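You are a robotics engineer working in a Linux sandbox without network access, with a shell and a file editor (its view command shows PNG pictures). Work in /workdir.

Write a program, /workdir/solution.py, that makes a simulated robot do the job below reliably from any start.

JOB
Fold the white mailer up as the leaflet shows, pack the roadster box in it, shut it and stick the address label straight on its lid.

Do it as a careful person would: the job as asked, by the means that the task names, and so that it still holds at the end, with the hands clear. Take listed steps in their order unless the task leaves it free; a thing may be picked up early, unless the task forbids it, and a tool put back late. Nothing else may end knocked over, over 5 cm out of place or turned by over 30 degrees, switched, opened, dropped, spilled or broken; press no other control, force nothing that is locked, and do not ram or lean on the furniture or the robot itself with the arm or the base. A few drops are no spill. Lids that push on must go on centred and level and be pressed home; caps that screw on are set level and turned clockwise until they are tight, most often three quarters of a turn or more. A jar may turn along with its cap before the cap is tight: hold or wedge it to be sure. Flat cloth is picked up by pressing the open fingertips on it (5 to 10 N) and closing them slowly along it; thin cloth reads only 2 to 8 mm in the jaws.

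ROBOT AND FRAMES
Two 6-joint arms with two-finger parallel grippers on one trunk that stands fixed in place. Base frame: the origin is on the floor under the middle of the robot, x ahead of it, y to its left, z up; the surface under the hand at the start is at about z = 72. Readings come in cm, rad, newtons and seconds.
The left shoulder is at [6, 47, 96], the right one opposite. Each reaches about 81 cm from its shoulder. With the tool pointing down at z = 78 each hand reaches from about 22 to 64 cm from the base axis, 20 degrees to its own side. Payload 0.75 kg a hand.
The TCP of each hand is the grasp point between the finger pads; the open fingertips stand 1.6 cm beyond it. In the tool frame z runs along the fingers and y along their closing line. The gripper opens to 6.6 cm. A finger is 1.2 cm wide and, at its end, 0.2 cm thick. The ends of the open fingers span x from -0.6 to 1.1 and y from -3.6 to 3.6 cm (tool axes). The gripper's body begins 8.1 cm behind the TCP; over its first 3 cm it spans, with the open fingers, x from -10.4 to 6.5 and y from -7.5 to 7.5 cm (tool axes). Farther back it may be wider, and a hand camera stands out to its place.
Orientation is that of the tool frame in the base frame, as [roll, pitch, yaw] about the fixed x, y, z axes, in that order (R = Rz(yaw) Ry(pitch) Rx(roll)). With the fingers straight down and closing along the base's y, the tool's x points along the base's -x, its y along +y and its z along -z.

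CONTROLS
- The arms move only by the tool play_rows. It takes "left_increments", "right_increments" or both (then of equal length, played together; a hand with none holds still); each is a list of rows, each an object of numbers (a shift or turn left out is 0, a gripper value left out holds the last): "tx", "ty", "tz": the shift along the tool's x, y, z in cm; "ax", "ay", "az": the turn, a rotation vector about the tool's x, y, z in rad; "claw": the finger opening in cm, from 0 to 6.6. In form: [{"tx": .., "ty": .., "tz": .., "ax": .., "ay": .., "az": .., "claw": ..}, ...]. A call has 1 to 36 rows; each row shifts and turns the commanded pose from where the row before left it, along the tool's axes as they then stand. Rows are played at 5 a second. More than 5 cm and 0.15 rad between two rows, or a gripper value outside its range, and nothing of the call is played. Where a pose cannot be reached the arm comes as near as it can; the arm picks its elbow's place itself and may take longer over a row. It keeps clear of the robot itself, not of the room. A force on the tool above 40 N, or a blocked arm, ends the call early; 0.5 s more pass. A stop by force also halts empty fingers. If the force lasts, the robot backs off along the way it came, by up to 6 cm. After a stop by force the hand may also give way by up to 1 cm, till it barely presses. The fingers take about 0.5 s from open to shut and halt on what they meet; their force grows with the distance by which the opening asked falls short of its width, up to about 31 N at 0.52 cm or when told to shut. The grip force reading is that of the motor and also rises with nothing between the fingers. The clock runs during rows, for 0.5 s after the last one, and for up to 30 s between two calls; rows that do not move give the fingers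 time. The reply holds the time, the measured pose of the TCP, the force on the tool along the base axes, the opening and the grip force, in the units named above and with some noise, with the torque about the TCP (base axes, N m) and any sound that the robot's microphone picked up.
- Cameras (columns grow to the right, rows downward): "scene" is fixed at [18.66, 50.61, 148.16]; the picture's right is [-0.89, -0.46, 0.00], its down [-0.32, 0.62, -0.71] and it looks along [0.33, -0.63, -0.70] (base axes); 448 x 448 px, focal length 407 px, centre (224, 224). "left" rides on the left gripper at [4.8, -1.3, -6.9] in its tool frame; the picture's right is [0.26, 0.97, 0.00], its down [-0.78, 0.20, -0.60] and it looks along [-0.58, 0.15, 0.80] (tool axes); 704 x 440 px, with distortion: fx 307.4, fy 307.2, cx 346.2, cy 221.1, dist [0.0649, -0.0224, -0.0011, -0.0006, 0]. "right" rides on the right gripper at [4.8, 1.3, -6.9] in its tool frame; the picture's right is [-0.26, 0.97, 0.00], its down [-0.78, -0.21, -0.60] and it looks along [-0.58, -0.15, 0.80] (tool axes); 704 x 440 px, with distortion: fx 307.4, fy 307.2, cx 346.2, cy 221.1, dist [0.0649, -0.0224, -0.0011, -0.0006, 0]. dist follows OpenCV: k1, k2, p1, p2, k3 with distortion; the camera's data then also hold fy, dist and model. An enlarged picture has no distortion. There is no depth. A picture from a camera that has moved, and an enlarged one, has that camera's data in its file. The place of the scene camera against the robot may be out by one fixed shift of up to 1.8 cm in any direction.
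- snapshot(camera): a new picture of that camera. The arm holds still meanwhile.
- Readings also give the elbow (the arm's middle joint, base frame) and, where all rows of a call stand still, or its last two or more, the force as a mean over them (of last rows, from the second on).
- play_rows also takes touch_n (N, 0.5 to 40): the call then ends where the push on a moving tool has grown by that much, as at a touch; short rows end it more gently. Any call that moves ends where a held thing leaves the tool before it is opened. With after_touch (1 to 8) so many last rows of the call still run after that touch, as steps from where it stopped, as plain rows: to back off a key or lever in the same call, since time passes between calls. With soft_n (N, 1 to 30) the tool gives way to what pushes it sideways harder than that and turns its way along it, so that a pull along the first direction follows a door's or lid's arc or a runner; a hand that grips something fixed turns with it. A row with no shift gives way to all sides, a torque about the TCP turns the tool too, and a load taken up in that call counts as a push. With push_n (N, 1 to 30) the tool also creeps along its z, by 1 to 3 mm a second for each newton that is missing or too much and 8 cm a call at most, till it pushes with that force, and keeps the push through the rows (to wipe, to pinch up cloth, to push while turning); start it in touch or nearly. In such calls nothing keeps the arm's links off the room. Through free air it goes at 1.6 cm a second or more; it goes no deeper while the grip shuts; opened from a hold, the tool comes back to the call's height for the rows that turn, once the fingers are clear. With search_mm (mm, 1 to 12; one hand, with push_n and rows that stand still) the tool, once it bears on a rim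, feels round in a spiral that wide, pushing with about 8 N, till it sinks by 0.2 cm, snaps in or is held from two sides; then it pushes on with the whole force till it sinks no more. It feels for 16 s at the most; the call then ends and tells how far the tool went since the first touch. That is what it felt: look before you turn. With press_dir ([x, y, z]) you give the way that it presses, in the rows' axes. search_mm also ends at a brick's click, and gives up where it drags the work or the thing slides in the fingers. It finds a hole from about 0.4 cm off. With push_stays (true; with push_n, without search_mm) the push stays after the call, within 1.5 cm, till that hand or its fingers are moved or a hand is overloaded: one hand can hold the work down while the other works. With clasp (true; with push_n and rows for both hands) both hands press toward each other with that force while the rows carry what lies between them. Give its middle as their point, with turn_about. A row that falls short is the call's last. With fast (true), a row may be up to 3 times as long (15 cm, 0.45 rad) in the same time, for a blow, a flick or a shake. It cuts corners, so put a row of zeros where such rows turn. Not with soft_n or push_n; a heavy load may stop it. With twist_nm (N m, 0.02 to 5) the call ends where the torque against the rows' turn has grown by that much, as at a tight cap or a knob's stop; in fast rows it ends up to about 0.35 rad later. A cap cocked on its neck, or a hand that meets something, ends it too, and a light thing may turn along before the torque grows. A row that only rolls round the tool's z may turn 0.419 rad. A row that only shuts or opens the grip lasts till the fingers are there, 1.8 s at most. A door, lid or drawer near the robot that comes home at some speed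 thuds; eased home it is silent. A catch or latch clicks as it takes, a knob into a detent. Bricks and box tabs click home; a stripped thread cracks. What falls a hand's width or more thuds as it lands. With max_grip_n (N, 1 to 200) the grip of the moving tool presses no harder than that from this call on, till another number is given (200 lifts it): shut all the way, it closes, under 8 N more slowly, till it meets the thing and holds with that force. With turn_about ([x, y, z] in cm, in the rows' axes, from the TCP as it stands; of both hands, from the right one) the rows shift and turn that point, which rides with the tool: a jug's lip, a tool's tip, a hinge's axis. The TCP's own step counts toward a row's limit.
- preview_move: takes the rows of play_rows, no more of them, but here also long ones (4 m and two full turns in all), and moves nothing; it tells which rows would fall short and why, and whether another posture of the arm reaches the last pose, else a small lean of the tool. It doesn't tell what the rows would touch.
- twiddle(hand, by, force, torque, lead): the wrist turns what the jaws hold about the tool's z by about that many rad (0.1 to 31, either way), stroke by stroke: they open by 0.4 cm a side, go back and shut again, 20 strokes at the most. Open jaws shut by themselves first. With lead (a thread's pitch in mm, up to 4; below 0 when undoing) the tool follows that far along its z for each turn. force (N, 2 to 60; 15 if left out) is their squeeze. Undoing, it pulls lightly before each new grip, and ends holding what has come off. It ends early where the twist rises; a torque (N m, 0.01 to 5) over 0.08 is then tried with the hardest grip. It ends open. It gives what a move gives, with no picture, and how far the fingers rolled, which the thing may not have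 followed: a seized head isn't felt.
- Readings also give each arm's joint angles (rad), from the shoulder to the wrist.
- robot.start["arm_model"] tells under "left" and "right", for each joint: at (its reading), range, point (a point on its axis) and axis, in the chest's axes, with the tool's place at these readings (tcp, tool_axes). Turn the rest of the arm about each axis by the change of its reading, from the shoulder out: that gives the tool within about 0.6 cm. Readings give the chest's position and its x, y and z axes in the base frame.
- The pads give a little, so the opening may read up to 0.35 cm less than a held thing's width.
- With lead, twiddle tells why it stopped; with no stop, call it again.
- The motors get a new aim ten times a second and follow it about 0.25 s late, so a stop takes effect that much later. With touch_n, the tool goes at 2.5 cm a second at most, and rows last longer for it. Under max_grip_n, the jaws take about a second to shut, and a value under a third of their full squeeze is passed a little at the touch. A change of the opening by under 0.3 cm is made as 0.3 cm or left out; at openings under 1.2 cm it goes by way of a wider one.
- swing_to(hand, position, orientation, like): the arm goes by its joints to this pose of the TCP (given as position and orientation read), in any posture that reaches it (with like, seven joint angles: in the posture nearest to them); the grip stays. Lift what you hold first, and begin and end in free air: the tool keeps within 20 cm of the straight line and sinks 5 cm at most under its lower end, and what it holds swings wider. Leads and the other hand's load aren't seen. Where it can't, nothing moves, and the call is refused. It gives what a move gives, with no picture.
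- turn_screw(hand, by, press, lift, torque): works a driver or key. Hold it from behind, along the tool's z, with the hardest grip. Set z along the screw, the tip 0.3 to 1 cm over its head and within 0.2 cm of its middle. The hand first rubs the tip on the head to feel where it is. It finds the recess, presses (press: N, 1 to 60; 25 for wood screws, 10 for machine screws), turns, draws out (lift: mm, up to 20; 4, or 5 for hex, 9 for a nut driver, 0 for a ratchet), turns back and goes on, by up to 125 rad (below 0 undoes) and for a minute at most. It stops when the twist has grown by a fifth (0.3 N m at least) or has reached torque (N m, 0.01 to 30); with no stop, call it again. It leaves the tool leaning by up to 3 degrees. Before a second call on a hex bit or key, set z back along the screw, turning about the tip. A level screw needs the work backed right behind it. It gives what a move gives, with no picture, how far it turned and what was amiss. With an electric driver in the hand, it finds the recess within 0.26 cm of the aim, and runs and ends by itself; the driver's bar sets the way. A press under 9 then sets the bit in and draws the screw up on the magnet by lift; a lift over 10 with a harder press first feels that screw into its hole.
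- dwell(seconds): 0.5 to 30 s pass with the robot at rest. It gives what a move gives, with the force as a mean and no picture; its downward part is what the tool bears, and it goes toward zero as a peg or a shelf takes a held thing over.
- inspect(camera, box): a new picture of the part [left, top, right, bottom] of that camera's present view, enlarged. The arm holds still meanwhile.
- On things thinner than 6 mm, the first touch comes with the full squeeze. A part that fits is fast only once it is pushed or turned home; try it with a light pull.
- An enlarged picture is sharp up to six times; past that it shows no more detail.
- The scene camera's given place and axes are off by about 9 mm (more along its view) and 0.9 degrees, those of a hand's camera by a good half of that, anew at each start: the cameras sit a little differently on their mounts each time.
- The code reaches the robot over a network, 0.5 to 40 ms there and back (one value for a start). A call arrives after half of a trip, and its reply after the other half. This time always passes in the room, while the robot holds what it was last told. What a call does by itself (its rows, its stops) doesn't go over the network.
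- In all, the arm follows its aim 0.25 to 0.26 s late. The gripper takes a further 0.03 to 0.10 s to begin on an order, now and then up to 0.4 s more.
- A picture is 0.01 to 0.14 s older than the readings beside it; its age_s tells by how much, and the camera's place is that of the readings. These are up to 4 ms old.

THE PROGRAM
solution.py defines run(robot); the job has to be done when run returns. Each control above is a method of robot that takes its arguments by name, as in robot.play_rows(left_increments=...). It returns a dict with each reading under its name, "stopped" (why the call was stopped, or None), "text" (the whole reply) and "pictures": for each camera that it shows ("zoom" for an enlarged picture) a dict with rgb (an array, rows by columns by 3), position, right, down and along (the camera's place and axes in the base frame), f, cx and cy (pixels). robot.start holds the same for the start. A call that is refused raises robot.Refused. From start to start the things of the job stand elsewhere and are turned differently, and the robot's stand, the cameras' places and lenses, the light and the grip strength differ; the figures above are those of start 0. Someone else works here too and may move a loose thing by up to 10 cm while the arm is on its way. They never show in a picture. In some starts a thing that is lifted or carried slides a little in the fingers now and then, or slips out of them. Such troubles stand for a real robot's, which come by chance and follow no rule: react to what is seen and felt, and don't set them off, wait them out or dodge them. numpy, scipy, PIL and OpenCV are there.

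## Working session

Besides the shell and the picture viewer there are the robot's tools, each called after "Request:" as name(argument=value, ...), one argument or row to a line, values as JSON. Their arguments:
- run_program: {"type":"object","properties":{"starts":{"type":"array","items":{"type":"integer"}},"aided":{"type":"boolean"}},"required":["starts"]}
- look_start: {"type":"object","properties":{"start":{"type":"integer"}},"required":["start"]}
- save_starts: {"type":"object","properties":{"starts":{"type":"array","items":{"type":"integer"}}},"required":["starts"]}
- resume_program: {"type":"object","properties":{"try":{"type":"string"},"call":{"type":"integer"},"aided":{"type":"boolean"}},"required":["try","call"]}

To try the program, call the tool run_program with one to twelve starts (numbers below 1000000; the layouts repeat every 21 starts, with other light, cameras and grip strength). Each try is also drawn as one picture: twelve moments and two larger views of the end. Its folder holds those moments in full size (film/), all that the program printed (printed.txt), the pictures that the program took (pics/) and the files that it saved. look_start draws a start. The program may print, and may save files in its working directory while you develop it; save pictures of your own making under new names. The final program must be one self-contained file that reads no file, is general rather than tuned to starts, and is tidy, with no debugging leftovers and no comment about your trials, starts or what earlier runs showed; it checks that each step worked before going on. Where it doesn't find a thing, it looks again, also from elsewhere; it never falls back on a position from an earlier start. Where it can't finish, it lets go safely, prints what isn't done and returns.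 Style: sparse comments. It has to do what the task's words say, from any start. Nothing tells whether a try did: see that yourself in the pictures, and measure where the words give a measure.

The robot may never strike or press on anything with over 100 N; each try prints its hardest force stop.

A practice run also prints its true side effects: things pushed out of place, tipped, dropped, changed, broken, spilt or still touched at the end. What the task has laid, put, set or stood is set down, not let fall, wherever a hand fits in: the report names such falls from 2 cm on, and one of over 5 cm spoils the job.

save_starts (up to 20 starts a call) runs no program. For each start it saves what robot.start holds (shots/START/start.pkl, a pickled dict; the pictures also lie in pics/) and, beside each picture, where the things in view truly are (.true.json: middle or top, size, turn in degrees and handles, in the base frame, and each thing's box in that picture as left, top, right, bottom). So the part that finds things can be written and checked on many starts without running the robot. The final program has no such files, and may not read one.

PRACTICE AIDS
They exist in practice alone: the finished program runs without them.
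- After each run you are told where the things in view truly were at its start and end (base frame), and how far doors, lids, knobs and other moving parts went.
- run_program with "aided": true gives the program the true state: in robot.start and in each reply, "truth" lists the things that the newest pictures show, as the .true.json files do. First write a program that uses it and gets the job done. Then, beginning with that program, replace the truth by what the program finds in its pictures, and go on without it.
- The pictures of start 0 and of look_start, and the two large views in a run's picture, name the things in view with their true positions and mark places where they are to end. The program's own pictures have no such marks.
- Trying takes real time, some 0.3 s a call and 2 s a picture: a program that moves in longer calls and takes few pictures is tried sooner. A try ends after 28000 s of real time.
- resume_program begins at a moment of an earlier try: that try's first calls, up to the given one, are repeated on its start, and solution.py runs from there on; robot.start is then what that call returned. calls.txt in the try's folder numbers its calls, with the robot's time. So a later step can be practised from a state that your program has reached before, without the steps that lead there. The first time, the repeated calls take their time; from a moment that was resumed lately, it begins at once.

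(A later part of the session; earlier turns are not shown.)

```bash
cd /workdir/src; cat e_job.py | head -520
```

```text
"#The job"
BENCH = dict(x=35, y=-1.5, yaw=-90)
TRAY = dict(x=36.6, y=0, yaw=-90)
DESK = dict(x=40.5, y=-1, yaw=-90)
SHELF = dict(x=57, y=20, yaw=90)
RAISED = 21
WALL_GRIP = np.array([8.49, 0, 2.2]), tool(slant(35, -90), -V)
SWEPT, SPRUNG, LOCKED = (46, 32, 2), (50, 53, 65), (89.5, 85, 94)
LEVEL = ("x", "y", "yaw")
def low(R):
    """How far the lowest corner of a fingertip lies under its middle."""
    return .6 * abs(R[2, 0])
def between(path): return [(p0 + (p1 - p0) * k, R0 @ rot(rotvec(R0.T @ R1) * k)) for (p0, R0, *_), (p1, R1, *_) in zip(path, path[1:]) for k in np.linspace(0, 1, 8)]
def apart(a, b): return np.hypot(a["x"] - b["x"], a["y"] - b["y"]) + abs(wrap(a["yaw"] - b["yaw"], 180)) / 10
def holding(box, grip, height=0): return np.array([box["x"], box["y"], TABLE + 1.7 + height]), rz(box["yaw"]) @ grip
def taken_along(pose, then, now):
    """Where a thing is after the hand that holds it has moved."""
    turn = np.degrees(rotvec(now[1] @ then[1].T)[2]); x, y, _ = now[0] + rz(turn) @ ([pose["x"], pose["y"], 0] - then[0])
    return dict(x=x, y=y, yaw=pose["yaw"] + turn)
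def side_wall(outer, top, inner, hand="right"): return {hand + " outer": outer, hand + " top": top, hand + " inner": inner}
def curled(outer, rest):
    top = min(.7 * rest, 60 + rest / 6)
    return side_wall(outer, top, rest - top)
class Hands:
    """What is known of the mailer, and the looks and holds that the steps share."""
    def __init__(s, robot):
        s.rig = Rig(robot); s.arm = s.rig.arm; s.state = FLAT | BENCH; s.layouts = []
        s.box = dict(x=50, y=19); s.clicked = set(); s.tries = 0
    def frame(s, hand, pose=()): return Frame(s.state | dict(pose), hand)
    def move(s, hand, path, speed=5, **options): s.rig.move({hand: path}, speed, **options)
    def both(s, hand, pairs, speed=5, **options): s.rig.move(dict(zip((hand, OTHER[hand]), zip(*pairs))), speed, **options)
    def fits(s, hand, target, sights, unsure, others):
        views = []
        for more in (sights, [(40, 25), (-50, 30)]):
            views += [s.rig.watch(hand, s.frame(hand)(np.array(target))[0], s.state["yaw"] + 90 + SIDE[hand] * (toward - 90), by, 27) for toward, by in more]
            for reach in (2.4, 12): yield fit_mailer(s.state, views, unsure, others, reach)
    def look(s, hand, target, sights, unsure, others=()):
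        """Measures the mailer anew; where it isn't as expected, searches wider and looks from elsewhere too."""
        state, share = None, .18
        for fit in s.fits(hand, target, sights, unsure, others):
            if fit[1] > share: state, share = fit
            if share > .25: break
        if not state: raise Trouble("the mailer is not seen as it should be")
        s.state = state; s.rig.height = RAISED * (MAILER.edges(state)[0][:, 2].max() > TABLE + 7)
    def withdraw(s):
        """Lets go of whatever the hands hold, and takes them clear."""
        s.rig.height = RAISED
        for hand, arm in s.arm.items():
            with suppress(Trouble): s.rig.sync(hand); s.rig.jaws(hand, min(OPEN, arm.width + 1.5), 2, max_grip_n=200)
        for hand, arm in s.arm.items():
            for back, up in ((6, 4), (3, 2), (0, 6)):
                with suppress(Trouble):
                    s.rig.sync(hand)
                    if arm.goal[0][2] < TABLE + RAISED: s.rig.leave(hand, back, up)
                    break
            with suppress(Trouble): s.rig.home(hand)
    def pinch(s, hand, at, force=200):
        """Shuts the fingers gently on card."""
        s.arm[hand].claw = 0; at = (*at[:2], 0)
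        s.move(hand, [at], 2, wait=3, max_grip_n=9); s.move(hand, [at], wait=2, max_grip_n=force)
        if not .08 < s.arm[hand].width < 1.3: raise Trouble("the fingers missed the card")
    def reach_down(s, hand, u, v, R, opening, top=CARD):
        m = s.frame(hand); p = np.array([u, v, top + low(R)]); s.rig.goto(hand, [m(p + 7 * UP, R, opening), m(p + UP, R)])
        return p
    def hold_base(s, hand, v, by, opening):
        R = lean(by, 0); m = s.frame(hand); p = s.reach_down(hand, 0, v, R, opening)
        s.move(hand, [m(p, R), m(p, R, None, -10 * UP)], 4)
    def lift_off(s, hand):
        p, R = s.arm[hand].pose(); s.move(hand, [(p + 3 * UP, R), (p + 11 * UP, R)], 15)
    def drag(s, u, top, leans, *poses):
        """Slides the mailer with a fingertip of each hand pressed on it."""
        p = np.array([u, 0, top]); route = [s.state]; paths = {}
        for pose in poses:
            last = route[-1]; count = int(max(abs(pose.get("yaw", last["yaw"]) - last["yaw"]) / 10, apart(last, last | pose) / 5)) + 1
            route += [last | {k: last[k] + (pose[k] - last[k]) * (n + 1) / count for k in pose} for n in range(count)]
        for hand, arm in s.arm.items():
            options = [[(s.frame(hand, pose)(p)[0], tool(slant(by, -toward * SIDE[hand]), -U)) for pose in route] for by, toward in grid(leans, (110, 70, 30))]
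            way = min(options, key=lambda way: arm.posture(way)[0] + 8 * way[0][1][2, 2]); at, R = way[0]
            s.rig.goto(hand, [(at + 7 * UP, R, 0), (at + UP, R)], then=way); s.move(hand, [(at, R, None, -6 * UP)]); s.rig.bear(hand, 7)
        for hand, arm in s.arm.items():
            p[2] = arm.pose()[0][2] - TABLE; places = [s.frame(hand, pose)(p)[0] for pose in route]
            paths[hand] = [(b, None, None, 3.5 * (b - a) / max(.5, norm(b - a)) - 8 * UP) for a, b in zip(places, places[1:])] + [(places[-1],), (places[-1] + 9 * UP,)]
        s.rig.move(paths, 7); s.state = route[-1]
class Survey(Hands):
    """Finds the blank, calibrates the arms on it and clears a place to work."""
    def sight(s, hand, toward, by, far, roll):
        """Looks at the flat blank, which tells where the camera truly is."""
        view = s.rig.watch(hand, s.frame(hand)(4 * V)[0], -SIDE[hand] * toward, by, far, roll); place = view.eye, view.axes
        sighting = sight_blank(view, s.state) if len(s.layouts) > 1 else None
        if not sighting:
            view.eye, view.axes = place; rough = find_blank(view); sighting = rough and sight_blank(view, rough)
        if sighting:
            R = place[1] @ sighting[3].T; x, y, _ = place[0] - R @ sighting[2]
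            s.state.update(x=x, y=y, yaw=np.degrees(np.arctan2(R[1, 0], R[0, 0]))); s.layouts[-1][1].append(sighting)
        return bool(sighting)
    def gauge(s, sights, enough):
        """Calibrates both arms on the blank where it now lies."""
        s.layouts.append((s.state, []))
        for hand in SIDE:
            count = 0
            for where in sights:
                if count < enough: count += s.sight(hand, *where)
            s.rig.home(hand)
            if count < 2: raise Trouble("the blank is not seen")
        calibrate(list(s.arm.values()), s.layouts); s.state = dict(s.state)
    def survey(s):
        s.rig.home(*SIDE); s.gauge([(110, 15, 36, None), (165, 22, 32, 1.5), (60, 25, 32, -1.5), (90, 30, 40, None), (130, 30, 30, 0)], 3)
        return True
    def see_box(s, near):
        """Looks for the box round a place, then wider, and measures it from above."""
        for x, y, far in ((near["x"], near["y"], 32), (45, 25, 40), (45, 5, 40), (35, 35, 35), (42, -10, 40)):
            box = find_box(s.rig.watch("left", np.array([x, y, TABLE]), 120, 12, far))
            if box: return box
        raise Trouble("the roadster box is not seen")
    def grip_for(s, box, route):
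        """The best way to hold the box, as tool axes in its own, for carrying it through these poses; None if there is none."""
        options = []
        for turn, pitch in grid([0, 180], [0, -15, 15, -30, 30]):
            grip = rz(turn) @ ry(pitch) @ DOWN; path = [holding(box, grip, 9), holding(box, grip)] + [holding(pose, grip, z) for pose, z in route]
            options.append((s.arm["left"].posture(path)[0] + abs(pitch) / 20, grip, path))
        cost, grip, path = min(options, key=lambda option: option[0])
        return (grip, path) if cost < 10 else None
    def draw_box(s, box):
        """Slides the box toward the left shoulder with a fingertip."""
        p = np.array([box["x"], box["y"], TABLE + 3.4]); way = unit([-3, 6, 0]); R = lean(55, 115); p += low(R) * UP
        s.rig.goto("left", [(p + 8 * UP, R, 0), (p + UP, R)]); force = 2 * way - 6 * UP
        s.move("left", [(p,), (p, None, None, force), (p + 7 * way, None, None, force), (p + 7 * way,), (p + 7 * way + 6 * UP,)])
    def take_box(s, goal, route):
        """Picks the box up after a last look from just above it; gives the grip and the goal, turned the short way."""
        for _ in range(5):
            box = s.box; goal = goal | dict(yaw=box["yaw"] + wrap(goal["yaw"] - box["yaw"], 180)); plan = s.grip_for(box, [(goal, z) for z in route])
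            if plan:
                grip, path = plan; s.rig.goto("left", [(*path[0], OPEN)], then=path); s.box = find_box(s.rig.picture("left"))
                if s.box and apart(s.box, box) < 2: break
            else: s.draw_box(box); s.box = None
            s.box = s.box or s.see_box(box)
        else: raise Trouble("the roadster box cannot be taken where it lies")
        box = s.box = s.box | dict(yaw=box["yaw"] + wrap(s.box["yaw"] - box["yaw"], 180))
        s.move("left", [holding(box, grip, 4), holding(box, grip)], 8, free=True); s.move("left", [(*holding(box, grip), 0)], 3, wait=3, max_grip_n=200)
        if not 3.8 < s.arm["left"].width < 4.7: raise Trouble("the roadster box is not held")
        return grip, goal
    def carry(s, path, speed):
        """Carries the box; if the way is blocked, sets it down where it is."""
        try: s.move("left", path, speed, carry=True)
        except Trouble:
            s.rig.sync("left"); s.box = s.box | dict(zip("xy", s.arm["left"].goal[0]))
            if s.arm["left"].width > 3: s.rig.touch("left", -UP, s.arm["left"].goal[0][2] - TABLE - 1.2)
            raise
    def clear_box(s):
        s.box = s.see_box(s.box)
        if s.box["y"] > SHELF["y"] + 10 or apart(s.box, SHELF) < 3 + s.tries: s.rig.home("left"); return True
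        grip, goal = s.take_box(SHELF, [1.2, 0])
        s.carry([holding(s.box, grip, 1.2), holding(goal, grip, 1.2), holding(goal, grip, .1), (*holding(goal, grip), None, -3 * UP)], 8)
        s.box = goal; s.rig.let_go("left", 7, 2, OPEN)
    def on_bench(s, slack=0): return apart(s.state, BENCH) < 1.8 + slack and abs(s.state["yaw"] - BENCH["yaw"]) < 4 + 2 * slack and s.state["x"] > BENCH["x"] - .8 - slack
    def to_bench(s):
        """The blank turns less than the fingertips do, so they go farther round."""
        halfway = dict(x=np.clip(s.state["x"], 31, BENCH["x"]), y=(s.state["y"] + BENCH["y"]) / 2)
        s.drag(11.2, CARD, (0, 10, 20, 30), halfway, BENCH | dict(yaw=BENCH["yaw"] + .3 * wrap(BENCH["yaw"] - s.state["yaw"], 360)))
        s.state.update(BENCH); s.rig.home(*SIDE)
    def lay_out(s):
        try: s.to_bench()
        except Trouble: s.withdraw(); s.rig.height = 0
        s.gauge([(90, 20, 24, 0), (150, 35, 24, 2), (30, 35, 24, -2), (100, 50, 24, 1), (60, 50, 24, -1), (180, 15, 26, -2.5), (130, 55, 26, -1)], 7)
        return s.on_bench(.2 * s.tries)
class Walls(Survey):
    """Raises the front and back walls. The left hand works and the right one holds."""
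    def pry_ear(s, end):
        """Presses a fingertip against the ear's cut edge and lifts the ear by friction."""
        m = s.frame("left"); arm = s.arm["left"]; R = tool(slant(8, 0), -V); p = tip_at([13.67, 6.9 * end, .9], R, 5.5, U)
        s.rig.goto("left", [m(p + 4 * UP, R, 5.5), m(p, R)])
        if not s.rig.touch("left", -UP, 2): raise Trouble("the table was not felt")
        p = m.local(arm.goal[0]); s.rig.bear("right", 25)
        s.move("left", [m(p, None, None, -4 * UP)]); s.rig.jaws("left", 4.3, 2); s.move("left", [m(p, None, None, -6 * U - 5 * UP)], 3)
        s.move("left", [m(p + 4.67 * (slant(90 - a, 0) - U), None, None, -6 * U) for a in (13, 26, 40, 50)])
        p = m.local(arm.goal[0]); arm.claw = OPEN
        s.move("left", [m(p + 1.5 * U + UP), m(p + 3.5 * U + 3 * UP)], max_grip_n=200)
    def lever_wall(s, end, angles, seconds):
        """Slides a finger under the raised ear, takes the ear lightly and turns the wall by it."""
        if not angles[0][0]: s.pry_ear(end)
        m = s.frame("left"); R = tool([1, end * angles[0][1], 1], -V)
        def under(u, v, z, opening=OPEN): return m(tip_at([u, end * v, z], R, opening, -UP), R, opening)
        def at(a, behind, force=0):
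            along = slant(90 - a, 90 * end); back = np.array([1, end * behind, 1]); ear = unit(back - along * (back @ along))
            push = force * (8 * slant(a, -90 * end) - np.interp(a, [70, 110], [0, 9]) * UP); hinge = [8.5, end * np.interp(a, [45, 120], [5.26, 4.8]), .14]
            return m(hinge + (3 - .3 * end) * along + 1.2 * ear, tool(back, -end * along), 0, push), (*held, None, m.R @ (-push * V - 22 * UP))
        held = s.arm["right"].goal; first = at(*angles[0])[0]; over = [at(a, behind, 1) for a, behind in angles[1:]]; top, behind = angles[-1]
        if angles[0][0]: s.rig.goto("left", [(first[0] - 7 * first[1][:, 2], first[1], 4), first[:2]], 8, then=[own for own, _ in over])
        else:
            s.rig.goto("left", [under(16, 7.4, 4), under(14.3, 7.4, .7)], 8, then=[own for own, _ in over])
            s.move("left", [under(12.6, 7.4, .5), under(11, 7.8, .7), under(9.8, 8, .9, 4), (*first[:2], 1.2)], 4)
        s.pinch("left", first, 16)
        s.both("left", over); s.rig.dwell(seconds)
        s.both("left", [at(a, behind) for a in np.linspace(top, .62 * top - 5, 4)[1:]], 6); s.rig.let_go("left", 7, 3, 2.5)
    def front_wall(s):
        s.look("left", (2, 0, 1), [(-30, 35), (25, 25)], ["front"]); now = s.state["front"]
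        if now > 80 - 3 * s.tries: return True
        s.rig.home("left")
        if not s.on_bench(1): return s.to_bench()
        s.hold_base("right", 2.7, 35, 3.8); s.lever_wall(-1, [(a, -.15) for a in np.linspace(now * (now > 12), 150, 11)], 8)
        s.state.update({"front": 88, "right front ear": -18}); s.lift_off("right"); s.rig.home("right")
    def back_wall(s):
        s.look("left", (2, 3, 3), [(-30, 40), (10, 30)], ["back", "lid", "front"]); now = s.state["back"]; s.rig.home("left")
        if now > 62: return True
        if now < 12 and not s.on_bench(2.5): return s.to_bench()
        s.hold_base("right", 1.3, 30, OPEN); lying = now + s.state["lid"]
        if now < 25:
            s.lever_wall(1, [(now * (now > 12), 0), (30, .2), (45, .4), (62, .7)] if now > 12 else [(0, 0), (15, 0), (30, .2), (45, .4), (62, .7)], .5); now = lying = 30
        s.overfold(now, lying)
    def overfold(s, back, lid):
        """Takes the lid, which stands at that angle to the table, and bends the back wall far over by it."""
        m = s.frame("left"); s.rig.height = RAISED * (back > 35)
        def at(back, lid, drift=0, off=-.14, opening=0, u=6.5, force=0, raised=0, m=m):
            along, normal = rx(lid).T[1:]; skew = np.interp(back, [15, 60], [12, 30]); R = tool(cos(skew) * (cos(raised) * U + sin(raised) * normal) + sin(skew) * along, -along)
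< truncated lines 216-264 >
...force * V)
        s.rig.goto(hand, [(at(68)[0] + 4 * UP, *at(68)[1:]), at(68)]); s.move(hand, [at(85), at(100, 3)], 3, wait=10); s.move(hand, [at(72)]); s.rig.leave(hand, 4)
        s.state["front"] = 88
    def roll(s, hand):
        """Rolls the side flap over the ears between the fingers, squeezes it together and presses its tabs home."""
        m = s.frame(hand); v = -.6
        def at(outer, top, inner, r, by=0, behind=25):
            Q = tool([sin(by), -.12, cos(by)], slant(90, 90 - 1.9 * by)); folds = side_wall(outer, top, inner); axes = placed(folds)["right inner"][0]
            tip = against(folds, "right inner", 14.31 + r, v, Q, 0, -U, 1.2); opening = min(6.2, behind - tip[0])
            return m(tip_at(tip, Q, opening, -U), Q, opening, (outer > 80) * (behind > 9) * axes @ [7, 0, 10] / (r + .7))
        if s.state[hand + " inner"] < 30: over = [at(20, 18, 4, 3, 18), at(42, 30, 4, 1.5, 18), at(60, 38, 8, 1.4, 18), at(84, 48, 10, 1.4, 14), at(90, 62, 12, 1.5, 8), at(91, 85, 14, 1.7, 3), at(91, 105, 18, 2, 0, 11), at(91, 100, 36, 2.5, 0, 9.4), at(91, 96, 54, 3, 0, 9)]
        else: over = [at(25, 30, 45, 1.5, 18), at(45, 44, 60, 1.5, 18), at(65, 54, 66, 1.6, 16), at(85, 66, 70, 1.9, 8), at(91, 82, 70, 2.6, 0, 9.4), at(91, 88, 70, 3.2, 0, 9)]
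        s.rig.goto(hand, over[:1], then=over); s.rig.heard = ""
        for x in over[1:]: s.move(hand, [x])
        s.lock(hand)
    def lock(s, hand):
        """Squeezes the rolled wall together low down, then bears on its inner face and rubs it down till the tabs click."""
        m = s.frame(hand); held = s.arm[OTHER[hand]].pose(); R = tool([0, -.12, 1], V); v = -.6
        def at(opening, u, z, out=0, down=0): return m([u + opening / 2, v, z], R, opening, out * U - down * UP), (*held, None, m.R @ (-out * U - 15 * UP))
        s.both(hand, [at(2.8, 6.2, 1.4), at(1.8, 7.2, 1.4)], 2)
        for most in (13, 16, 19, 16):
            s.both(hand, [at(1.3, 7.7, 1.5)], 2, wait=2)
            if s.arm[hand].width > 1.55: s.rig.jaws(hand, 0, 2)
            s.both(hand, [at(2.4, 7.3, 1.5, 3)], 2)
            for out in np.arange(4, most + 1, 3): s.both(hand, [at(2.4, 7.8, 1.5, k, .6 * k) for k in out + np.arange(-2, 1)], 1)
            s.both(hand, [at(2.4, 8, .9, most, most - 1)], 1, wait=2)
            if "click" in s.rig.heard: break
        s.both(hand, [at(2.4, 7.6, 1), at(3.5, 6.7, 1.2), at(3.5, 6.7, 7)], 8, wait=1)
        if "click" not in s.rig.heard: raise Trouble(f"the {hand} wall did not click home")
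        R = R @ rz(-45 * SIDE[hand]); s.move(hand, [m([8.3, v, 7], R, 0), m([8.3, v, 5.4], R, 0, -5 * UP)], 8)
        s.move(hand, [m([8.3, v, 5.2], R, 0, -25 * UP)], 4, wait=4); s.move(hand, [m([8.3, v, 9], R)], 10)
        s.state.update(side_wall(*LOCKED, hand) | dict.fromkeys([hand + " front ear", hand + " back ear"], 89.5), front=89); s.clicked.add(hand)
    def see_side(s, hand, *more):
        """Looks at one side, and tells whether it is locked."""
        s.look(hand, (7, 0, 2), [(-25, 35), (15, 15)], [*more, *side_wall(0, 0, 0, hand)], [side_wall(*folds, hand) for folds in (ZERO, SWEPT, SPRUNG, LOCKED)])
        return hand in s.clicked and s.state[hand + " outer"] > 80
    def side(s, hand):
        ears = {wall: f"{hand} {wall} ear" for wall in ("back", "front")}
        for k in range(4):
            s.see_side(hand, "front", "lid", *ears.values())
            loose = [wall for wall, ear in ears.items() if s.state[ear] < 75 - 3 * k]
            if not loose or s.state[hand + " outer"] > 25: break
            if k == 3: raise Trouble(f"the {hand} ears do not stay in")
            for wall in loose: s.fold_ear(hand, wall, 6)
        if s.state[hand + " outer"] < 35: s.sweep(hand)
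        if hand == "left": s.square_front(hand)
        s.roll(hand)
    def left_side(s):
        if s.see_side("left", "back", "lid"): return True
        s.rig.home("left"); s.hold_back("right", dict(x=35, y=4, yaw=-90)); s.side("left"); s.rig.let_go("right", 9); s.rig.home("right")
    def right_side(s):
        s.rig.home("left"); done = s.see_side("right", "lid"); s.rig.home("right")
        if done: return True
        s.hold_side("left", dict(x=35, y=6, yaw=-90)); s.side("right"); s.rig.home("right")
        s.move("left", [s.arm["left"].pose()]); s.slide_tray("left", TRAY); s.rig.let_go("left", 7)
class Lid(Sides):
    """Packs the box and shuts the lid."""
    def strayed(s):
        """Brings the open tray back if it has left its place, and tells whether it had."""
        if apart(s.state, TRAY) < 2.5 + s.tries or s.state["lid"] > 25: return False
        s.hold_side("left", TRAY); s.rig.let_go("left", 7)
        return True
    def packed(s):
        u, v, _ = s.frame("left").local(np.array([s.box["x"], s.box["y"], 0]))
        return abs(u) < 2 and -1.4 < v < 2.8 and abs(wrap(s.box["yaw"] - s.state["yaw"], 180)) < 12
    def pack(s):
        s.look("left", (0, 3, 3), [(-40, 35), (0, 20)], ["lid", "flap"])
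        if s.strayed(): return False
        s.box = s.see_box(s.box)
        if s.packed(): return True
        m = s.frame("left"); grip, goal = s.take_box(s.state, [7, 0]); R = holding(goal, grip)[1]
        def at(u, v, z): return m([u, v, 1.7 + z])[0], R
        beside = m.local(holding(s.box, grip)[0])[0] > 15 or s.box["x"] > s.state["x"] + 12
        first = [holding(s.box, grip, 1.2), at(17, -1.5, 1.2), at(16, -1.5, 6)] if beside else [holding(s.box, grip, 6)]
        s.carry(first + [at(0, -1.5, 6), at(0, -.7, 4.8)], 8); s.carry([at(0, -.7, .4), (*at(0, -.7, .3), None, -3 * UP)], 5)
        s.box = goal; s.rig.jaws("left", 5.1, 2); s.move("left", [at(0, -.9, 5.3), at(0, -3, 10)], 10)
    def on_flap(s, m, folds, by, opening=0, force=0):
        Q, t = placed(folds)["flap"]; R = tool(cos(by) * Q @ V + sin(by) * U, -U if by > 20 else U)
        return m(Q @ [4, 22.2, .14] + t, R, opening, -force * placed(folds)["lid"][0] @ V)
    def hold_flap(s, hand, by, lid):
        """Takes the tuck flap, sets the lid upright and presses the mailer down through it."""
        m = s.frame(hand); upright = s.state | dict(lid=lid, flap=0); p = s.on_flap(m, s.state, by, 4)[0]
        then = [s.on_flap(m, upright | dict(lid=lid - .12 * a, flap=a), by) for a in ([0] if by > 20 else range(0, 101, 20))]; R = then[0][1]
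        s.rig.goto(hand, [(p - 5 * R[:, 2], R, 4), (p, R)], 8, then=then); s.pinch(hand, (p, R))
        s.move(hand, [(p, R, 0, -12 * UP), s.on_flap(m, upright, by, 0, 14)], 4); s.state = upright
        s.look(OTHER[hand], (2, 5, 8), [(-10, 60), (-50, 45)], ["lid", "flap"])
        since = s.arm[hand].pose(); s.state.update(lid=10, flap=0); s.move(hand, [s.on_flap(s.frame(hand), s.state, by, 0, 18)], 4)
        s.state["y"] += s.arm[hand].pose()[0][1] - since[0][1]; s.state["lid"] = 8
    def fold_wing(s, hand):
        """Pushes the wing round with one finger and squeezes it against the lid with the other."""
        holder = s.arm[OTHER[hand]]; held, push, since = holder.goal, holder.push, holder.pose()
        def at(e, force=6, opening=5, r=3, out=0):
            R = lean(55, np.interp(e, [0, 90], [22, 8])); folds = s.state | {"right wing": e}; m = s.frame(hand, taken_along(s.state, since, holder.pose()))
            own = m(against(folds, "right wing", 7.71 + r, 16.2, R, opening, -V) - out * R[:, 2], R, opening, force * placed(folds)["right wing"][0][:, 2])
            return own, (*held, None, push - own[3])
        steps = [(10, 3, 5, 2.7), (35, 6, 5, 2.7), (60,), (80,), (100,), (120, 6, 3.8), (135, 3, 2.7)]
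        s.rig.goto(hand, [at(-18, 0, 5, 2.9, 5)[0], at(-18, 0, 5, 2.7)[0]], then=[at(*step)[0] for step in steps])
        for step in steps: s.both(hand, [at(*step)], 6)
        s.both(hand, [at(162, 0, 1.1)], 2, wait=5)
        s.both(hand, [at(125, 0, 4), at(100, 0), at(80, 0), at(76, 0, 5, 3, 6)], 8); s.state[hand + " wing"] = 90
    def see_lid(s, hand, *more, others=()): s.look(hand, (0, 6, 10), [(-10, 60), (-50, 45)], ["lid", "flap", *more], others)
    def left_wing(s):
        s.see_lid("left", "left wing")
        if s.state["left wing"] > 87 - 2 * s.tries: return True
        if s.strayed(): return False
        s.rig.home("left"); s.hold_flap("right", 30, 6); s.fold_wing("left"); s.rig.let_go("right", 6, 0, 3); s.rig.home("right"); s.state["lid"] = 2
    def right_wing(s):
        """Also bends the tuck flap, by which the lid is held."""
        s.see_lid("left", "right wing"); loose = s.state["right wing"] < 87 - 2 * s.tries
        if not loose and s.state["flap"] > 35: return True
        if s.strayed(): return False
        s.hold_flap("left", 6, 0)
        if loose: s.fold_wing("right")
        s.rig.home("right")
        m = s.frame("left")
        def at(a): return s.on_flap(m, s.state | dict(lid=-.12 * a, flap=a), 6, 0, 10)
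        s.move("left", [at(a) for a in (15, 30, 45, 60, 80, 100)], 7, wait=3); s.move("left", [at(80), at(60)], 9)
        s.rig.let_go("left", 4, 3, 3); s.state.update(lid=-6, flap=51)
    def shut(s):
        s.see_lid("left", others=[dict(lid=0, flap=50), dict(lid=50, flap=44), dict(lid=91.4, flap=88)])
        if s.state["lid"] > 86: return True
        if s.strayed(): return False
        s.rig.home("left"); s.state["x"] += globals().get("BIAS", 0)
        m = s.frame("right"); R = lean(55, 30); p = np.array([4.5, 5.65, 2.8]); arm = s.arm["left"]
        s.rig.goto("right", [m(p + [3, 4, 5], R, 0), m(p + 1.5 * V, R), m(p, R)], 8); stop = s.arm["right"].goal; m = s.frame("left")
        def axes(lid): return placed(s.state | dict(lid=lid))["lid"]
        def at(lid, flap, inward=0, down=0, wider=0, out=0):
            by = np.interp(lid, [20, 60], [10, 22]); R = tool(slant(by, -90), U); across = rx(by)[:, 1]; Q, t = axes(lid)
            tip = spot(s.state | dict(lid=lid, flap=flap), "flap", .5, 23); opening = min(5, (t - tip) @ Q[:, 2] / (Q[:, 2] @ across)) + wider
            push = Q @ [0, -inward, down]; shove = max(0, push[1] + .3 * push[2]) * np.array([-.35, 1, 0])
            return m(tip + across * opening / 2 - out * R[:, 2], R, opening, push + shove * U), (*stop, None, m.R @ -shove)
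        lid, flap = s.state["lid"], s.state["flap"]
        path = [at(lid, flap, 0, 0, 1.5)] + [at(max(min(lid + 6, 52), a), *more) for a, *more in ((-20, 75, 4, 0, 1.2), (12, 92, 8, 1, .6), (25, 108, 8.5, 3), (40, 120, 8.5, 4), (52, 126, 8.5, 4))]
        s.rig.goto("left", [at(lid, flap - 12, 0, 0, 1.5, 2)[0]], then=[own for own, _ in path + [at(77, 112)]])
        for x in path: s.both("left", [x])
        inward = np.clip(8 + 2 * (m.local(arm.pose()[0]) - m.local(arm.goal[0])) @ axes(52)[0][:, 1], 5, 11)
        s.both("left", [at(61, 126, inward, 3)]); s.both("left", [at(68, 124, inward, 3)]); s.both("left", [at(73, 118, inward - 1, 4)])
        p, R = arm.pose(); hinge = np.array([0, 5.26, 4.95]); rear = m.local(tip_at(p, R, arm.width, -m.R[:, 1])) - hinge; now = np.degrees(np.arctan2(-rear[1], rear[2]))
        def on(lid, by, opening, down):
            R = tool(slant(by, -90), U)
            return m(tip_at(rx(lid - now) @ rear + hinge, R, opening, V), R, opening, down * axes(lid)[0][:, 2]), stop
        s.both("left", [on(now, 12, arm.claw + .6, 5), on(now + 1, 6, 5.5, 6)], 2)
        s.both("left", [on(84, 6, 5.5, 9), on(90, 6, 5.5, 14), on(90, 6, 5.5, 22)], 3, wait=3)
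        s.rig.leave("left", 4, 3); s.rig.leave("right", 6, 4); s.rig.home("right"); s.state.update(lid=91, flap=88)
class Job(Lid):
    """Labels the mailer."""
    def see_label(s):
        for x, y, far in ((49, -38, 30), (42, -32, 34), (52, -46, 34), (40, -48, 34)):
            label = find_label(s.rig.watch("right", np.array([x, y, TABLE + 7.5]), 180, 15, far))
            if label: break
        else: raise Trouble("the label is not seen")
        views = [s.rig.watch("right", np.array([label[k] for k in "xyz"]), toward, 25, 21) for toward in (-150, 110)]
        label = refine(LABEL, label, dict(x=2, y=2, z=1, yaw=10), views, (15, 10, 6, 6), [papery(view) for view in views])
        return refine(LABEL, label, dict(x=.2, y=.2, z=.2, yaw=1), views, (2, 1.5))
    def label_lid(s):
        s.look("left", (0, 0, 4), [(-50, 40), (0, 20)], []); s.rig.home("left")
        if apart(s.state, DESK) > 2: s.drag(6, 4.85, (25, 35), DESK); s.rig.home("right"); return False
        label = s.see_label(); m = Frame(label, "right"); p = np.array([0, -3, label["z"] - TABLE]); lid = s.frame("right"); top = 4.85; options = []
        for camera in (U, -U):
            R, Q = (tool(slant(a, -90), camera) for a in (65, 45))
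            path = [m(p - 5 * R[:, 2], R, 2.5), m(p, R)]; over = between([m(p + 9 * UP, R), lid([2.1, -.3, top + 12], Q), lid([2.1, -2.6, top + 1.2], Q), lid([2.1, -5.5, top + 1.6], Q)])
            options.append((s.arm["right"].posture(path + over)[0], path, over, R, Q))
        _, path, over, R, Q = min(options, key=lambda option: option[0])
        s.rig.goto("right", path, 5, then=over); s.move("right", [m(p, R, 0)], 2, wait=3)
        s.move("right", [m(p + step, R) for step in ([0, .1, 1], [0, .5, 2.5], [0, 1, 5], [0, 0, 9])], 4)
        def at(v, z, opening=0): return lid([2.1, v, top + z], Q, opening)
        o = s.frame("left"); P = lean(50, 15); spot_ = np.array([-2.1, 2.4, top + low(P)])
        s.rig.goto("left", [o(spot_ + [8, 0, 7], P, 0)])
        s.move("right", [at(-.3, 12), at(-.3, 8)], 12); s.move("right", [at(-.3, 6)], 6)
        s.move("right", [at(-.3, 5.4), at(-1.2, 4.2), at(-2, 2.7), at(-2.6, 1.2)], 3)
        s.move("left", [o(spot_ + [1, 0, 2]), o(spot_ + .3 * UP), o(spot_, None, None, -8 * UP)])
        s.move("right", [at(-2.6, 1.4, 1.4)], 2, wait=2); s.move("right", [at(-4, 1.4, 1.4), at(-5.5, 1.6, 1.4)], 3); s.rig.leave("right", 3, 6); s.rig.home("right")
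        for u, v in ((2.1, 0), (2.1, -3), (.1, -3), (4.1, -3), (4.1, 3.2), (.1, 3.2)):
            p = np.array([-u, v, spot_[2]])
            s.move("left", [(s.arm["left"].goal[0] + 1.5 * UP,), o(p + 1.5 * UP), o(p + .2 * UP), o(p, None, None, -8 * UP)], 6, wait=1)
        s.rig.leave("left", 8, 4); s.look("left", (0, 0, 4), [(-50, 20), (0, 20)], []); s.rig.home("left")
        return True
    def attempt(s, step):
        """Repeats a step, which looks first and then acts, till it finds its work done."""
        for s.tries in range(6):
            try:
                if step(s): return True
            except Trouble as trouble: print("Trying again:", trouble); s.withdraw()
        return False
STEPS = [("find the blank", Job.survey), ("clear a place", Job.clear_box), ("lay the blank out", Job.lay_out), ("raise the front wall", Job.front_wall), ("raise the back wall", Job.back_wall),
         ("lock the left side", Job.left_side), ("lock the right side", Job.right_side), ("pack the box", Job.pack), ("fold the left wing", Job.left_wing), ("fold the right wing", Job.right_wing),
         ("shut the lid", Job.shut), ("stick the label on", Job.label_lid)]
```

```bash
cd /workdir/src; sed -n 212,266p e_job.py
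```

```text
        """Takes the lid, which stands at that angle to the table, and bends the back wall far over by it."""
        m = s.frame("left"); s.rig.height = RAISED * (back > 35)
        def at(back, lid, drift=0, off=-.14, opening=0, u=6.5, force=0, raised=0, m=m):
            along, normal = rx(lid).T[1:]; skew = np.interp(back, [15, 60], [12, 30]); R = tool(cos(skew) * (cos(raised) * U + sin(raised) * normal) + sin(skew) * along, -along)
            p = [u, 5.26 - drift, .14] + 4.81 * rx(back)[:, 1] + 5.7 * along - (off + .14) * normal
            return m(tip_at(p, R, opening, -normal), R, opening, force * normal - np.interp(back, [90, 110], [0, 9]) * UP)
        def bench(*angles): return at(*angles, m=s.frame("left", dict(x=BENCH["x"] - .2, yaw=-90)))
        under = [at(back, lid, 0, 2.5, OPEN, 14.5, 0, 20), at(back, lid, 0, 2.5, OPEN, 10, 0, 20), at(back, lid, 0, 1.2, OPEN, 7.5, 0, 18)]
        under += [at(back + k * (62 - back), lid + k * (62 - lid), 0, 0, opening, 6.5, force, raised) for k, opening, force, raised in ((.25, OPEN, 1, 12), (.6, OPEN, 2, 0), (.94, 2.5, 2, 0))]
        over = [bench(*angles) for angles in ((62, 62), (75, 75, .4), (90, 90, 1.1), (105, 105, 2), (115, 115, 2.8), (125, 123, 3.3), (135, 128, 3.4), (141, 125, 3.4))]
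        s.rig.goto("left", under[:1], then=under + over); s.move("left", under[1:], 7); s.pinch("left", at(62, 62))
        s.rig.height = RAISED; s.lift_off("right"); s.rig.home("right")
        s.move("left", over, 6); s.rig.dwell(25)
        s.move("left", [bench(138, 100, 3.4), bench(135, 85, 3.4), bench(105, 70, 2.5), bench(82, 68, 2)], 8); s.rig.let_go("left", 8, 3)
        s.state.update({"back": 76, "lid": -14, "left back ear": 8, "x": BENCH["x"] - 2.2, "yaw": -90})
class Sides(Walls):
    """Folds the ears in and rolls the side walls over them."""
    def hold_back(s, hand, pose):
        """Takes the back wall by one end, sets it upright and slides the mailer to a pose."""
        def at(m, a, opening, out=0):
            along = rx(a)[:, 1]; R = tool(sin(60) * U + cos(60) * along, -along)
            return m([7.2, 5.26, .14] + 3 * along - out * R[:, 2], R, opening)
        m = s.frame(hand); a = s.state["back"]
        s.rig.goto(hand, [at(m, a, 4, 9), at(m, a, 4)], 8); s.pinch(hand, at(m, a, 0))
        s.state.update(pose, back=91); s.move(hand, [at(m, 91, 0), at(s.frame(hand), 91, 0)]); s.rig.bear(hand, 15)
    def slide_tray(s, hand, pose): s.state.update(pose); s.move(hand, [s.frame(hand)(*WALL_GRIP)])
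    def hold_side(s, hand, pose):
        """Takes a finished side wall and slides the mailer to a pose."""
        p, R = WALL_GRIP; m = s.frame(hand)
        s.rig.goto(hand, [m(p - 7 * R[:, 2], R, 4), m(p, R)], 8); s.pinch(hand, m(p, R)); s.slide_tray(hand, pose); s.rig.bear(hand, 15)
    def fold_ear(s, hand, wall, seconds):
        m = s.frame(hand); end = 1 if wall == "back" else -1; name = f"right {wall} ear"
        def at(e, r=3.3, out=0):
            R = lean(52, np.interp(e, [0, 130], [12, -15] if end > 0 else [3, 0]))
            return m(against({wall: max(86, s.state[wall]), name: e}, name, 8.5 + r, 6.96 * end, R) - out * R[:, 2], R, 0)
        path = [at(e) for e in (10, 35, 60, 80, 100, 120, 132, 143)]
        first = min(0, s.state[f"{hand} {wall} ear"]) - 15
        s.rig.goto(hand, [at(first, 3.8, 5), at(first, 3.5)], then=path); s.move(hand, path, 6); s.rig.dwell(seconds)
        s.move(hand, [at(125), at(100), at(65), at(62, 3.3, 5)], 8); s.state[f"{hand} {wall} ear"] = 82
    def sweep(s, hand):
        """Tips the mailer to get a finger under the side flap, and bends the flap up."""
        m = s.frame(hand); R = lean(50, 0); held = s.arm[OTHER[hand]].pose()
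        def at(outer, rest, r=3): return m(against(curled(outer, rest), "right inner", 14.31 + r, 0, R), R, 0)
        tipped = turned(*held, m(-8.83 * U)[0], m.R @ -V, 6.5 * SIDE[hand])
        path = [at(18, 28, 3.2), at(30, 40, 3.2), at(50, 40), at(75, 36), at(88, 40), at(90, 60), at(90, 85)]
        s.rig.goto(hand, [m([23, 0, 4], R, 0)], then=path)
        s.both(hand, [(m([21, 0, 1.3]), tipped), (m([18, 0, 1.3]), tipped), (at(9, 14, 3.2), held), (at(9, 14, 3.2), (*held, None, -20 * UP))])
        s.move(hand, path, 6); s.move(hand, [at(80, 55), at(55, 45), at(35, 35)], 12); s.rig.leave(hand, 4)
        s.state.update(side_wall(*SWEPT, hand))
    def square_front(s, hand):
        """Pushes the front wall upright, or its ear would stand too high for the side wall to roll over."""
        m = s.frame(hand); R = tool(slant(5, -90), U)
        def at(a, force=0): return m(against({"front": a}, "front", 5, -9, R), R, 0, force * V)
        s.rig.goto(hand, [(at(68)[0] + 4 * UP, *at(68)[1:]), at(68)]); s.move(hand, [at(85), at(100, 3)], 3, wait=10); s.move(hand, [at(72)]); s.rig.leave(hand, 4)
        s.state["front"] = 88
```

```bash
cd /workdir/src; cat b_rig.py; cat x4.py x3.py
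```

```text
class Rig:
    """Moves both arms. A waypoint is (place, axes, opening, force); what is left out stays, except the force."""
    def __init__(s, robot):
        s.robot = robot; s.height = 0; s.heard = ""
        s.arm = {hand: Arm(hand, robot.start) for hand in SIDE}
    def call(s, name, **arguments):
        try: reply = getattr(s.robot, name)(**arguments)
        except s.robot.Refused as refusal: raise Refusal(str(refusal)) from None
        for arm in s.arm.values(): arm.read(reply)
        s.heard += reply["text"]
        return reply
    def dwell(s, seconds): s.call("dwell", seconds=seconds)
    def spread(s, paths, speed):
        """Cuts the legs of the paths into steps of equal time; also tells to which leg each step belongs."""
        now = {hand: (*s.arm[hand].goal, s.arm[hand].claw, s.arm[hand].push) for hand in paths}
        steps = {hand: [] for hand in paths}; legs = []
        for leg in range(max(map(len, paths.values()))):
            then = {}; count = 1
            for hand, path in paths.items():
                given = [*path[min(leg, len(path) - 1)], None, None, None]
                then[hand] = [old if new is None else new for old, new in zip([*now[hand][:3], ZERO], given)]
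                (p0, R0, _, f0), (p1, R1, _, f1) = now[hand], then[hand]
                need = max(5 * norm(p1 - p0) / speed, np.degrees(norm(rotvec(R0.T @ R1))) / min(5.5, .8 * speed), norm(f1 - f0) / max(4, speed))
                count = max(count, int(np.ceil(need - 1e-6)))
            for hand in paths:
                (p0, R0, w0, f0), (p1, R1, w1, f1) = now[hand], then[hand]; turn = rotvec(R0.T @ R1)
                steps[hand] += [(p0 + (p1 - p0) * k, R0 @ rot(turn * k), w0 + (w1 - w0) * k, f0 + (f1 - f0) * k) for k in np.arange(1, count + 1) / count]
            now = then; legs += [leg] * count
        return steps, legs
    def lead(s, arm, steps):
        """The commands that make a soft arm follow these steps and press with their forces, and its state after them."""
        q, run, preload = arm.wanted, arm.run, arm.preload; ahead = arm.ordered - q - preload
        orders = [(*forward(arm.hand, arm.ordered), arm.claw)]
        for p, R, claw, force in steps:
            new = arm.solve(p, R, q)
            if new is None or leeway(new) < 0: raise Trouble(f"the {arm.hand} hand cannot reach {p.round()}")
            load = jacobian(arm.hand, new + arm.errors[:6]).T @ force / STIFFNESS
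            step = new - q + (load - preload) * (np.abs(load) > np.abs(preload)); q, preload = new, load
            run = np.where(step * run < -1e-12, step, run + step)
            ahead = ahead + np.clip(-arm.lag(q, run) - ahead, -.03, .03) * np.clip(np.abs(run) / .003, 0, 1)
            orders.append((*forward(arm.hand, q + ahead + preload), claw))
        return orders, dict(wanted=q, ordered=q + ahead + preload, run=run, goal=(p, R), claw=claw, push=force, preload=preload)
    def move(s, paths, speed=5., wait=0, free=False, carry=False, **options):
        steps, legs = s.spread(paths, speed); legs += legs[-1:] * wait
        plans = {hand: s.lead(s.arm[hand], steps[hand] + steps[hand][-1:] * wait) for hand in paths}
        rows = {hand: [] for hand in paths}; leg_of_row = []
        for i, leg in enumerate(legs):
            changes = {}
            for hand, (orders, _) in plans.items():
                (p0, R0, _), (p1, R1, claw) = orders[i:i + 2]; changes[hand] = R0.T @ (p1 - p0), rotvec(R0.T @ R1), np.clip(claw, 0, OPEN)
            count = 1 + int(max(max(norm(shift) / 4.8, norm(turn) / .14) for shift, turn, _ in changes.values())); leg_of_row += [leg] * count
            for hand, (shift, turn, claw) in changes.items():
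                rows[hand] += [row(*rot(-turn * k / count) @ shift / count, *turn / count, claw) for k in range(count)]
        for first in range(0, len(leg_of_row), 36):
            reply = s.call("play_rows", **{hand + "_increments": rows[hand][first:first + 36] for hand in rows}, **options); why = reply["stopped"]
            if why and not carry and "left the tool" in why:
                at = re.search(r"row (\d+)", why); leg = leg_of_row[min(first + (int(at[1]) - 1 if at else 0), len(leg_of_row) - 1)]
                s.take_up(paths)
                return s.move({hand: path[min(leg, len(path) - 1):] for hand, path in paths.items()}, speed, wait, free, **options)
            if why or "out of reach" in reply["text"]: raise Trouble(why or "a pose was out of reach")
        for hand, (_, state) in plans.items():
            arm = s.arm[hand]; vars(arm).update(state)
            if norm(arm.pose()[0] - arm.goal[0]) > (1.5 if free else 3.5): raise Trouble(f"the {hand} hand did not get there")
            if free: arm.learn()
    def take_up(s, moving):
        """A stop resets both arms' commands, so a hand that was holding has to press again."""
        for hand, arm in s.arm.items():
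            goal, push = arm.goal, arm.push; s.sync(hand)
            if hand not in moving and push.any(): s.move({hand: [(*goal, None, push)]})
    def touch(s, hand, way, most, force=3., speed=1.5):
        """Moves straight on till the tool meets something, and tells whether it did."""
        arm = s.arm[hand]; R = forward(hand, arm.ordered)[1]; count = int(np.ceil(5 * most / speed))
        why = s.call("play_rows", **{hand + "_increments": [row(*R.T @ way * most / count)] * count}, touch_n=force)["stopped"]
        if why and "as was asked" not in why: raise Trouble(why)
        s.sync(hand)
        return bool(why)
    def jaws(s, hand, claw, rows=1, **options):
        s.arm[hand].claw = claw
        if s.call("play_rows", **{hand + "_increments": [dict(claw=claw)] * rows}, **options)["stopped"]: s.take_up([hand])
    def swing(s, hand, q, splits=2):
        arm = s.arm[hand]; run = q - arm.q; ordered = q - arm.lag(q, run); p, R = forward(hand, ordered)
        try: reply = s.call("swing_to", hand=hand, position=p.tolist(), orientation=Rotation.from_matrix(R).as_euler("xyz").tolist(), like=np.insert(ordered, 2, 0).tolist())
        except Refusal:
            if not splits: raise
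            s.swing(hand, (q + arm.q) / 2, splits - 1)
            return s.swing(hand, q, splits - 1)
        if "left the tool" in (reply["stopped"] or ""): return s.swing(hand, q, splits)
        if reply["stopped"]: raise Trouble(reply["stopped"])
        arm.settle(q, ordered, run)
    def sync(s, hand): s.swing(hand, s.arm[hand].q, 0)
    def aloft(s, hand, q):
        """The posture above this one in which the wrist can turn without sweeping anything."""
        arm = s.arm[hand]; p, R = arm.pose(q); wrist = p - (HAND + TIP[2]) * R[:, 2] - shoulder(hand)
        rise = max(0, max(10, s.height + 2) - wrist[2]); flat = wrist * [1, 1, 0]
        shift = rise * UP - flat * max(0, 1 - np.sqrt(57 ** 2 - (wrist[2] + rise) ** 2) / norm(flat)) * (rise > 0)
        for k in np.linspace(0, 1, 9)[1:]:
            new = arm.solve(p + k * shift, R, q)
            if new is not None: q = np.clip(new, LIMITS[0] + .05, LIMITS[1] - .05)
        return q
    def travel(s, hand, q, claw=None):
        """Up, over by the joints, and down."""
        arm = s.arm[hand]; here = s.aloft(hand, arm.q); there = s.aloft(hand, q)
        def straight(q):
            try: s.swing(hand, q, 0)
            except Refusal: s.move({hand: [arm.pose(q)]}, 15)
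        if norm(arm.pose(here)[0] - arm.pose()[0]) > 2: straight(here)
        lower = norm(arm.pose(there)[0] - arm.pose(q)[0]) > 2; s.swing(hand, there if lower else q)
        if claw is not None and abs(claw - arm.claw) > .05: s.jaws(hand, claw, max_grip_n=200)
        if lower: straight(q)
    def goto(s, hand, path, speed=10, then=()):
        """Travels to the first waypoint, in a posture that also suits those after it, and follows the path."""
        arm = s.arm[hand]; cost, q = arm.posture([*path, *then])
        if q is None or leeway(q) < 0: raise Trouble(f"the {hand} hand cannot reach {path[-1][0].round()}")
        s.travel(hand, q, path[0][2]); arm.goal = path[0][:2]
        if path[1:]: s.move({hand: path[1:]}, speed, free=True)
    def home(s, *hands):
        for hand in hands: s.goto(hand, [(np.array([26, -38 * SIDE[hand], 95.]), DOWN, None)])
    def leave(s, hand, back=6, up=0):
        p, R = s.arm[hand].goal; p = p - R[:, 2] * back
        s.move({hand: [(p,), (p + up * UP,)]}, 15)
    def bear(s, hand, force):
        s.sync(hand); s.move({hand: [(*s.arm[hand].goal, None, -force * UP)]}, 4)
    def let_go(s, hand, back, up=0, opening=4):
        s.move({hand: [s.arm[hand].pose()]}, 8); s.jaws(hand, opening, max_grip_n=200); s.leave(hand, back, up)
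    def room(s, hand, q):
        """How far the open hand is from the other arm, the robot's platform and the things on the table."""
        other = s.arm[OTHER[hand]]; own = np.vstack(hand_parts(*s.arm[hand].pose(q), OPEN))[::5]
        leaflet = np.maximum(58 - own[:, 0], own[:, 2] - 100).min()
        return min(cdist(own, np.vstack(other.parts(other.q, other.claw))[::3]).min() - 3, off_platform(own), leaflet, own[:, 2].min() - TABLE - max(8, s.height))
    def watch(s, hand, target, toward, by, far=30, roll=None):
        """Takes a picture of a place, from as near to the asked direction as the arm can get."""
        arm = s.arm[hand]; sight = arm.mount[1] @ [0, -sin(14), cos(14)]; options = []
        for swerve, tip, turn, more in grid([0, -25, 25], [0, -12, 12], np.arange(0, 360, 30), [0, 5]):
            back = slant(by + tip, toward + swerve); R = tool(back, slant(90, turn)) @ tool(-sight, U).T
            cost, q = arm.posture([(target + (far + more) * back - R @ arm.mount[0], R)])
            if q is None or leeway(q) < .1: continue
            cost += np.abs(q - arm.q)[3:].sum() / 2 if roll is None else 6 * abs(q[5] - roll)
            options.append((cost + abs(swerve) * sin(by) / 5 + abs(tip) / 5 + more / 2, q))
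        for _, q in sorted(options, key=lambda option: option[0]):
            if s.room(hand, q) > 1.5:
                s.travel(hand, q, OPEN)
                return s.picture(hand)
        raise Trouble(f"the {hand} hand finds no place to look from")
    def picture(s, hand):
        arm = s.arm[hand]; picture = s.robot.snapshot(camera=hand)["pictures"][hand]; R = camera_axes(picture) @ arm.mount[1].T
        arm.sharpen(picture["position"] - R @ (arm.mount[0] + TIP), R)
        return View(s, hand, picture)
def row(*values): return dict(zip(("tx", "ty", "tz", "ax", "ay", "az", "claw"), map(float, values)))
def lab(s, hand):
    m = s.frame(hand); held = s.arm[OTHER[hand]].pose(); R = tool([0, -.12, 1], V); v = -.6; arm = s.arm[hand]
    def at(opening, u, z, out=0, down=0): return m([u + opening / 2, v, z], R, opening, out * U - down * UP), (*held, None, m.R @ (-out * U - 15 * UP))
    def st():
        T = true_state(); a = [T[f"{hand} {k}"] for k in ("outer", "top", "inner")]; p = m.local(arm.pose()[0]); return a[1], f"<{a[0]:.0f} {a[1]:.1f} {sum(a):.1f} u{p[0] - arm.width / 2:.1f} z{p[2]:.1f}>"
    s.both(hand, [at(2.8, 6.2, 1.4), at(1.8, 7.2, 1.4)], 2); s.both(hand, [at(1.3, 7.7, 1.5)], 2, wait=2)
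    uf = m.local(arm.pose()[0])[0] + arm.width / 2 - .95; log("uf", uf, st()[1])
    def reset(z):
        for k in range(3):
            if st()[0] < 71.5 or st()[0] > 79: break
            p = m.local(arm.pose()[0]); s.both(hand, [at(2.4, uf - .7, 1.2), at(2.4, uf, 1.2, 12), at(2.4, uf, 2.4, 12, -8)], 3); 
            break
        s.both(hand, [at(2.4, uf - .7, m.local(arm.pose()[0])[2]), at(2.4, uf - .7, z)], 3)
    for kind, T in PLAN:
        if "click" in s.rig.heard: break
        reset(3 if kind != "C" else 2); a = st()[1]
        if kind == "A": s.both(hand, [at(2.4, uf, 1, 8, 7)], 2.1 / T)
        if kind == "B": s.both(hand, [at(2.4, uf, 2.8, 11)], 2); a += st()[1]; s.both(hand, [at(2.4, uf - .7, 1, 0, 4)], 1.9 / T)
        if kind == "C": s.both(hand, [at(2.4, uf, 1.8, 8, 0)], 2); s.both(hand, [at(2.4, uf, 1.6, 8, 8)], 2); a += st()[1]; s.both(hand, [at(2.4, uf - .5, 1.2, 0, 6)], .64 / T)
        log(kind, T, a, "->", st()[1])
Job.lock = lab
PLAN=[("A",1),("B",2),("C",6),("A",3),("B",6),("C",6),("A",1),("B",2),("A",3),("B",6),("C",3)]
```

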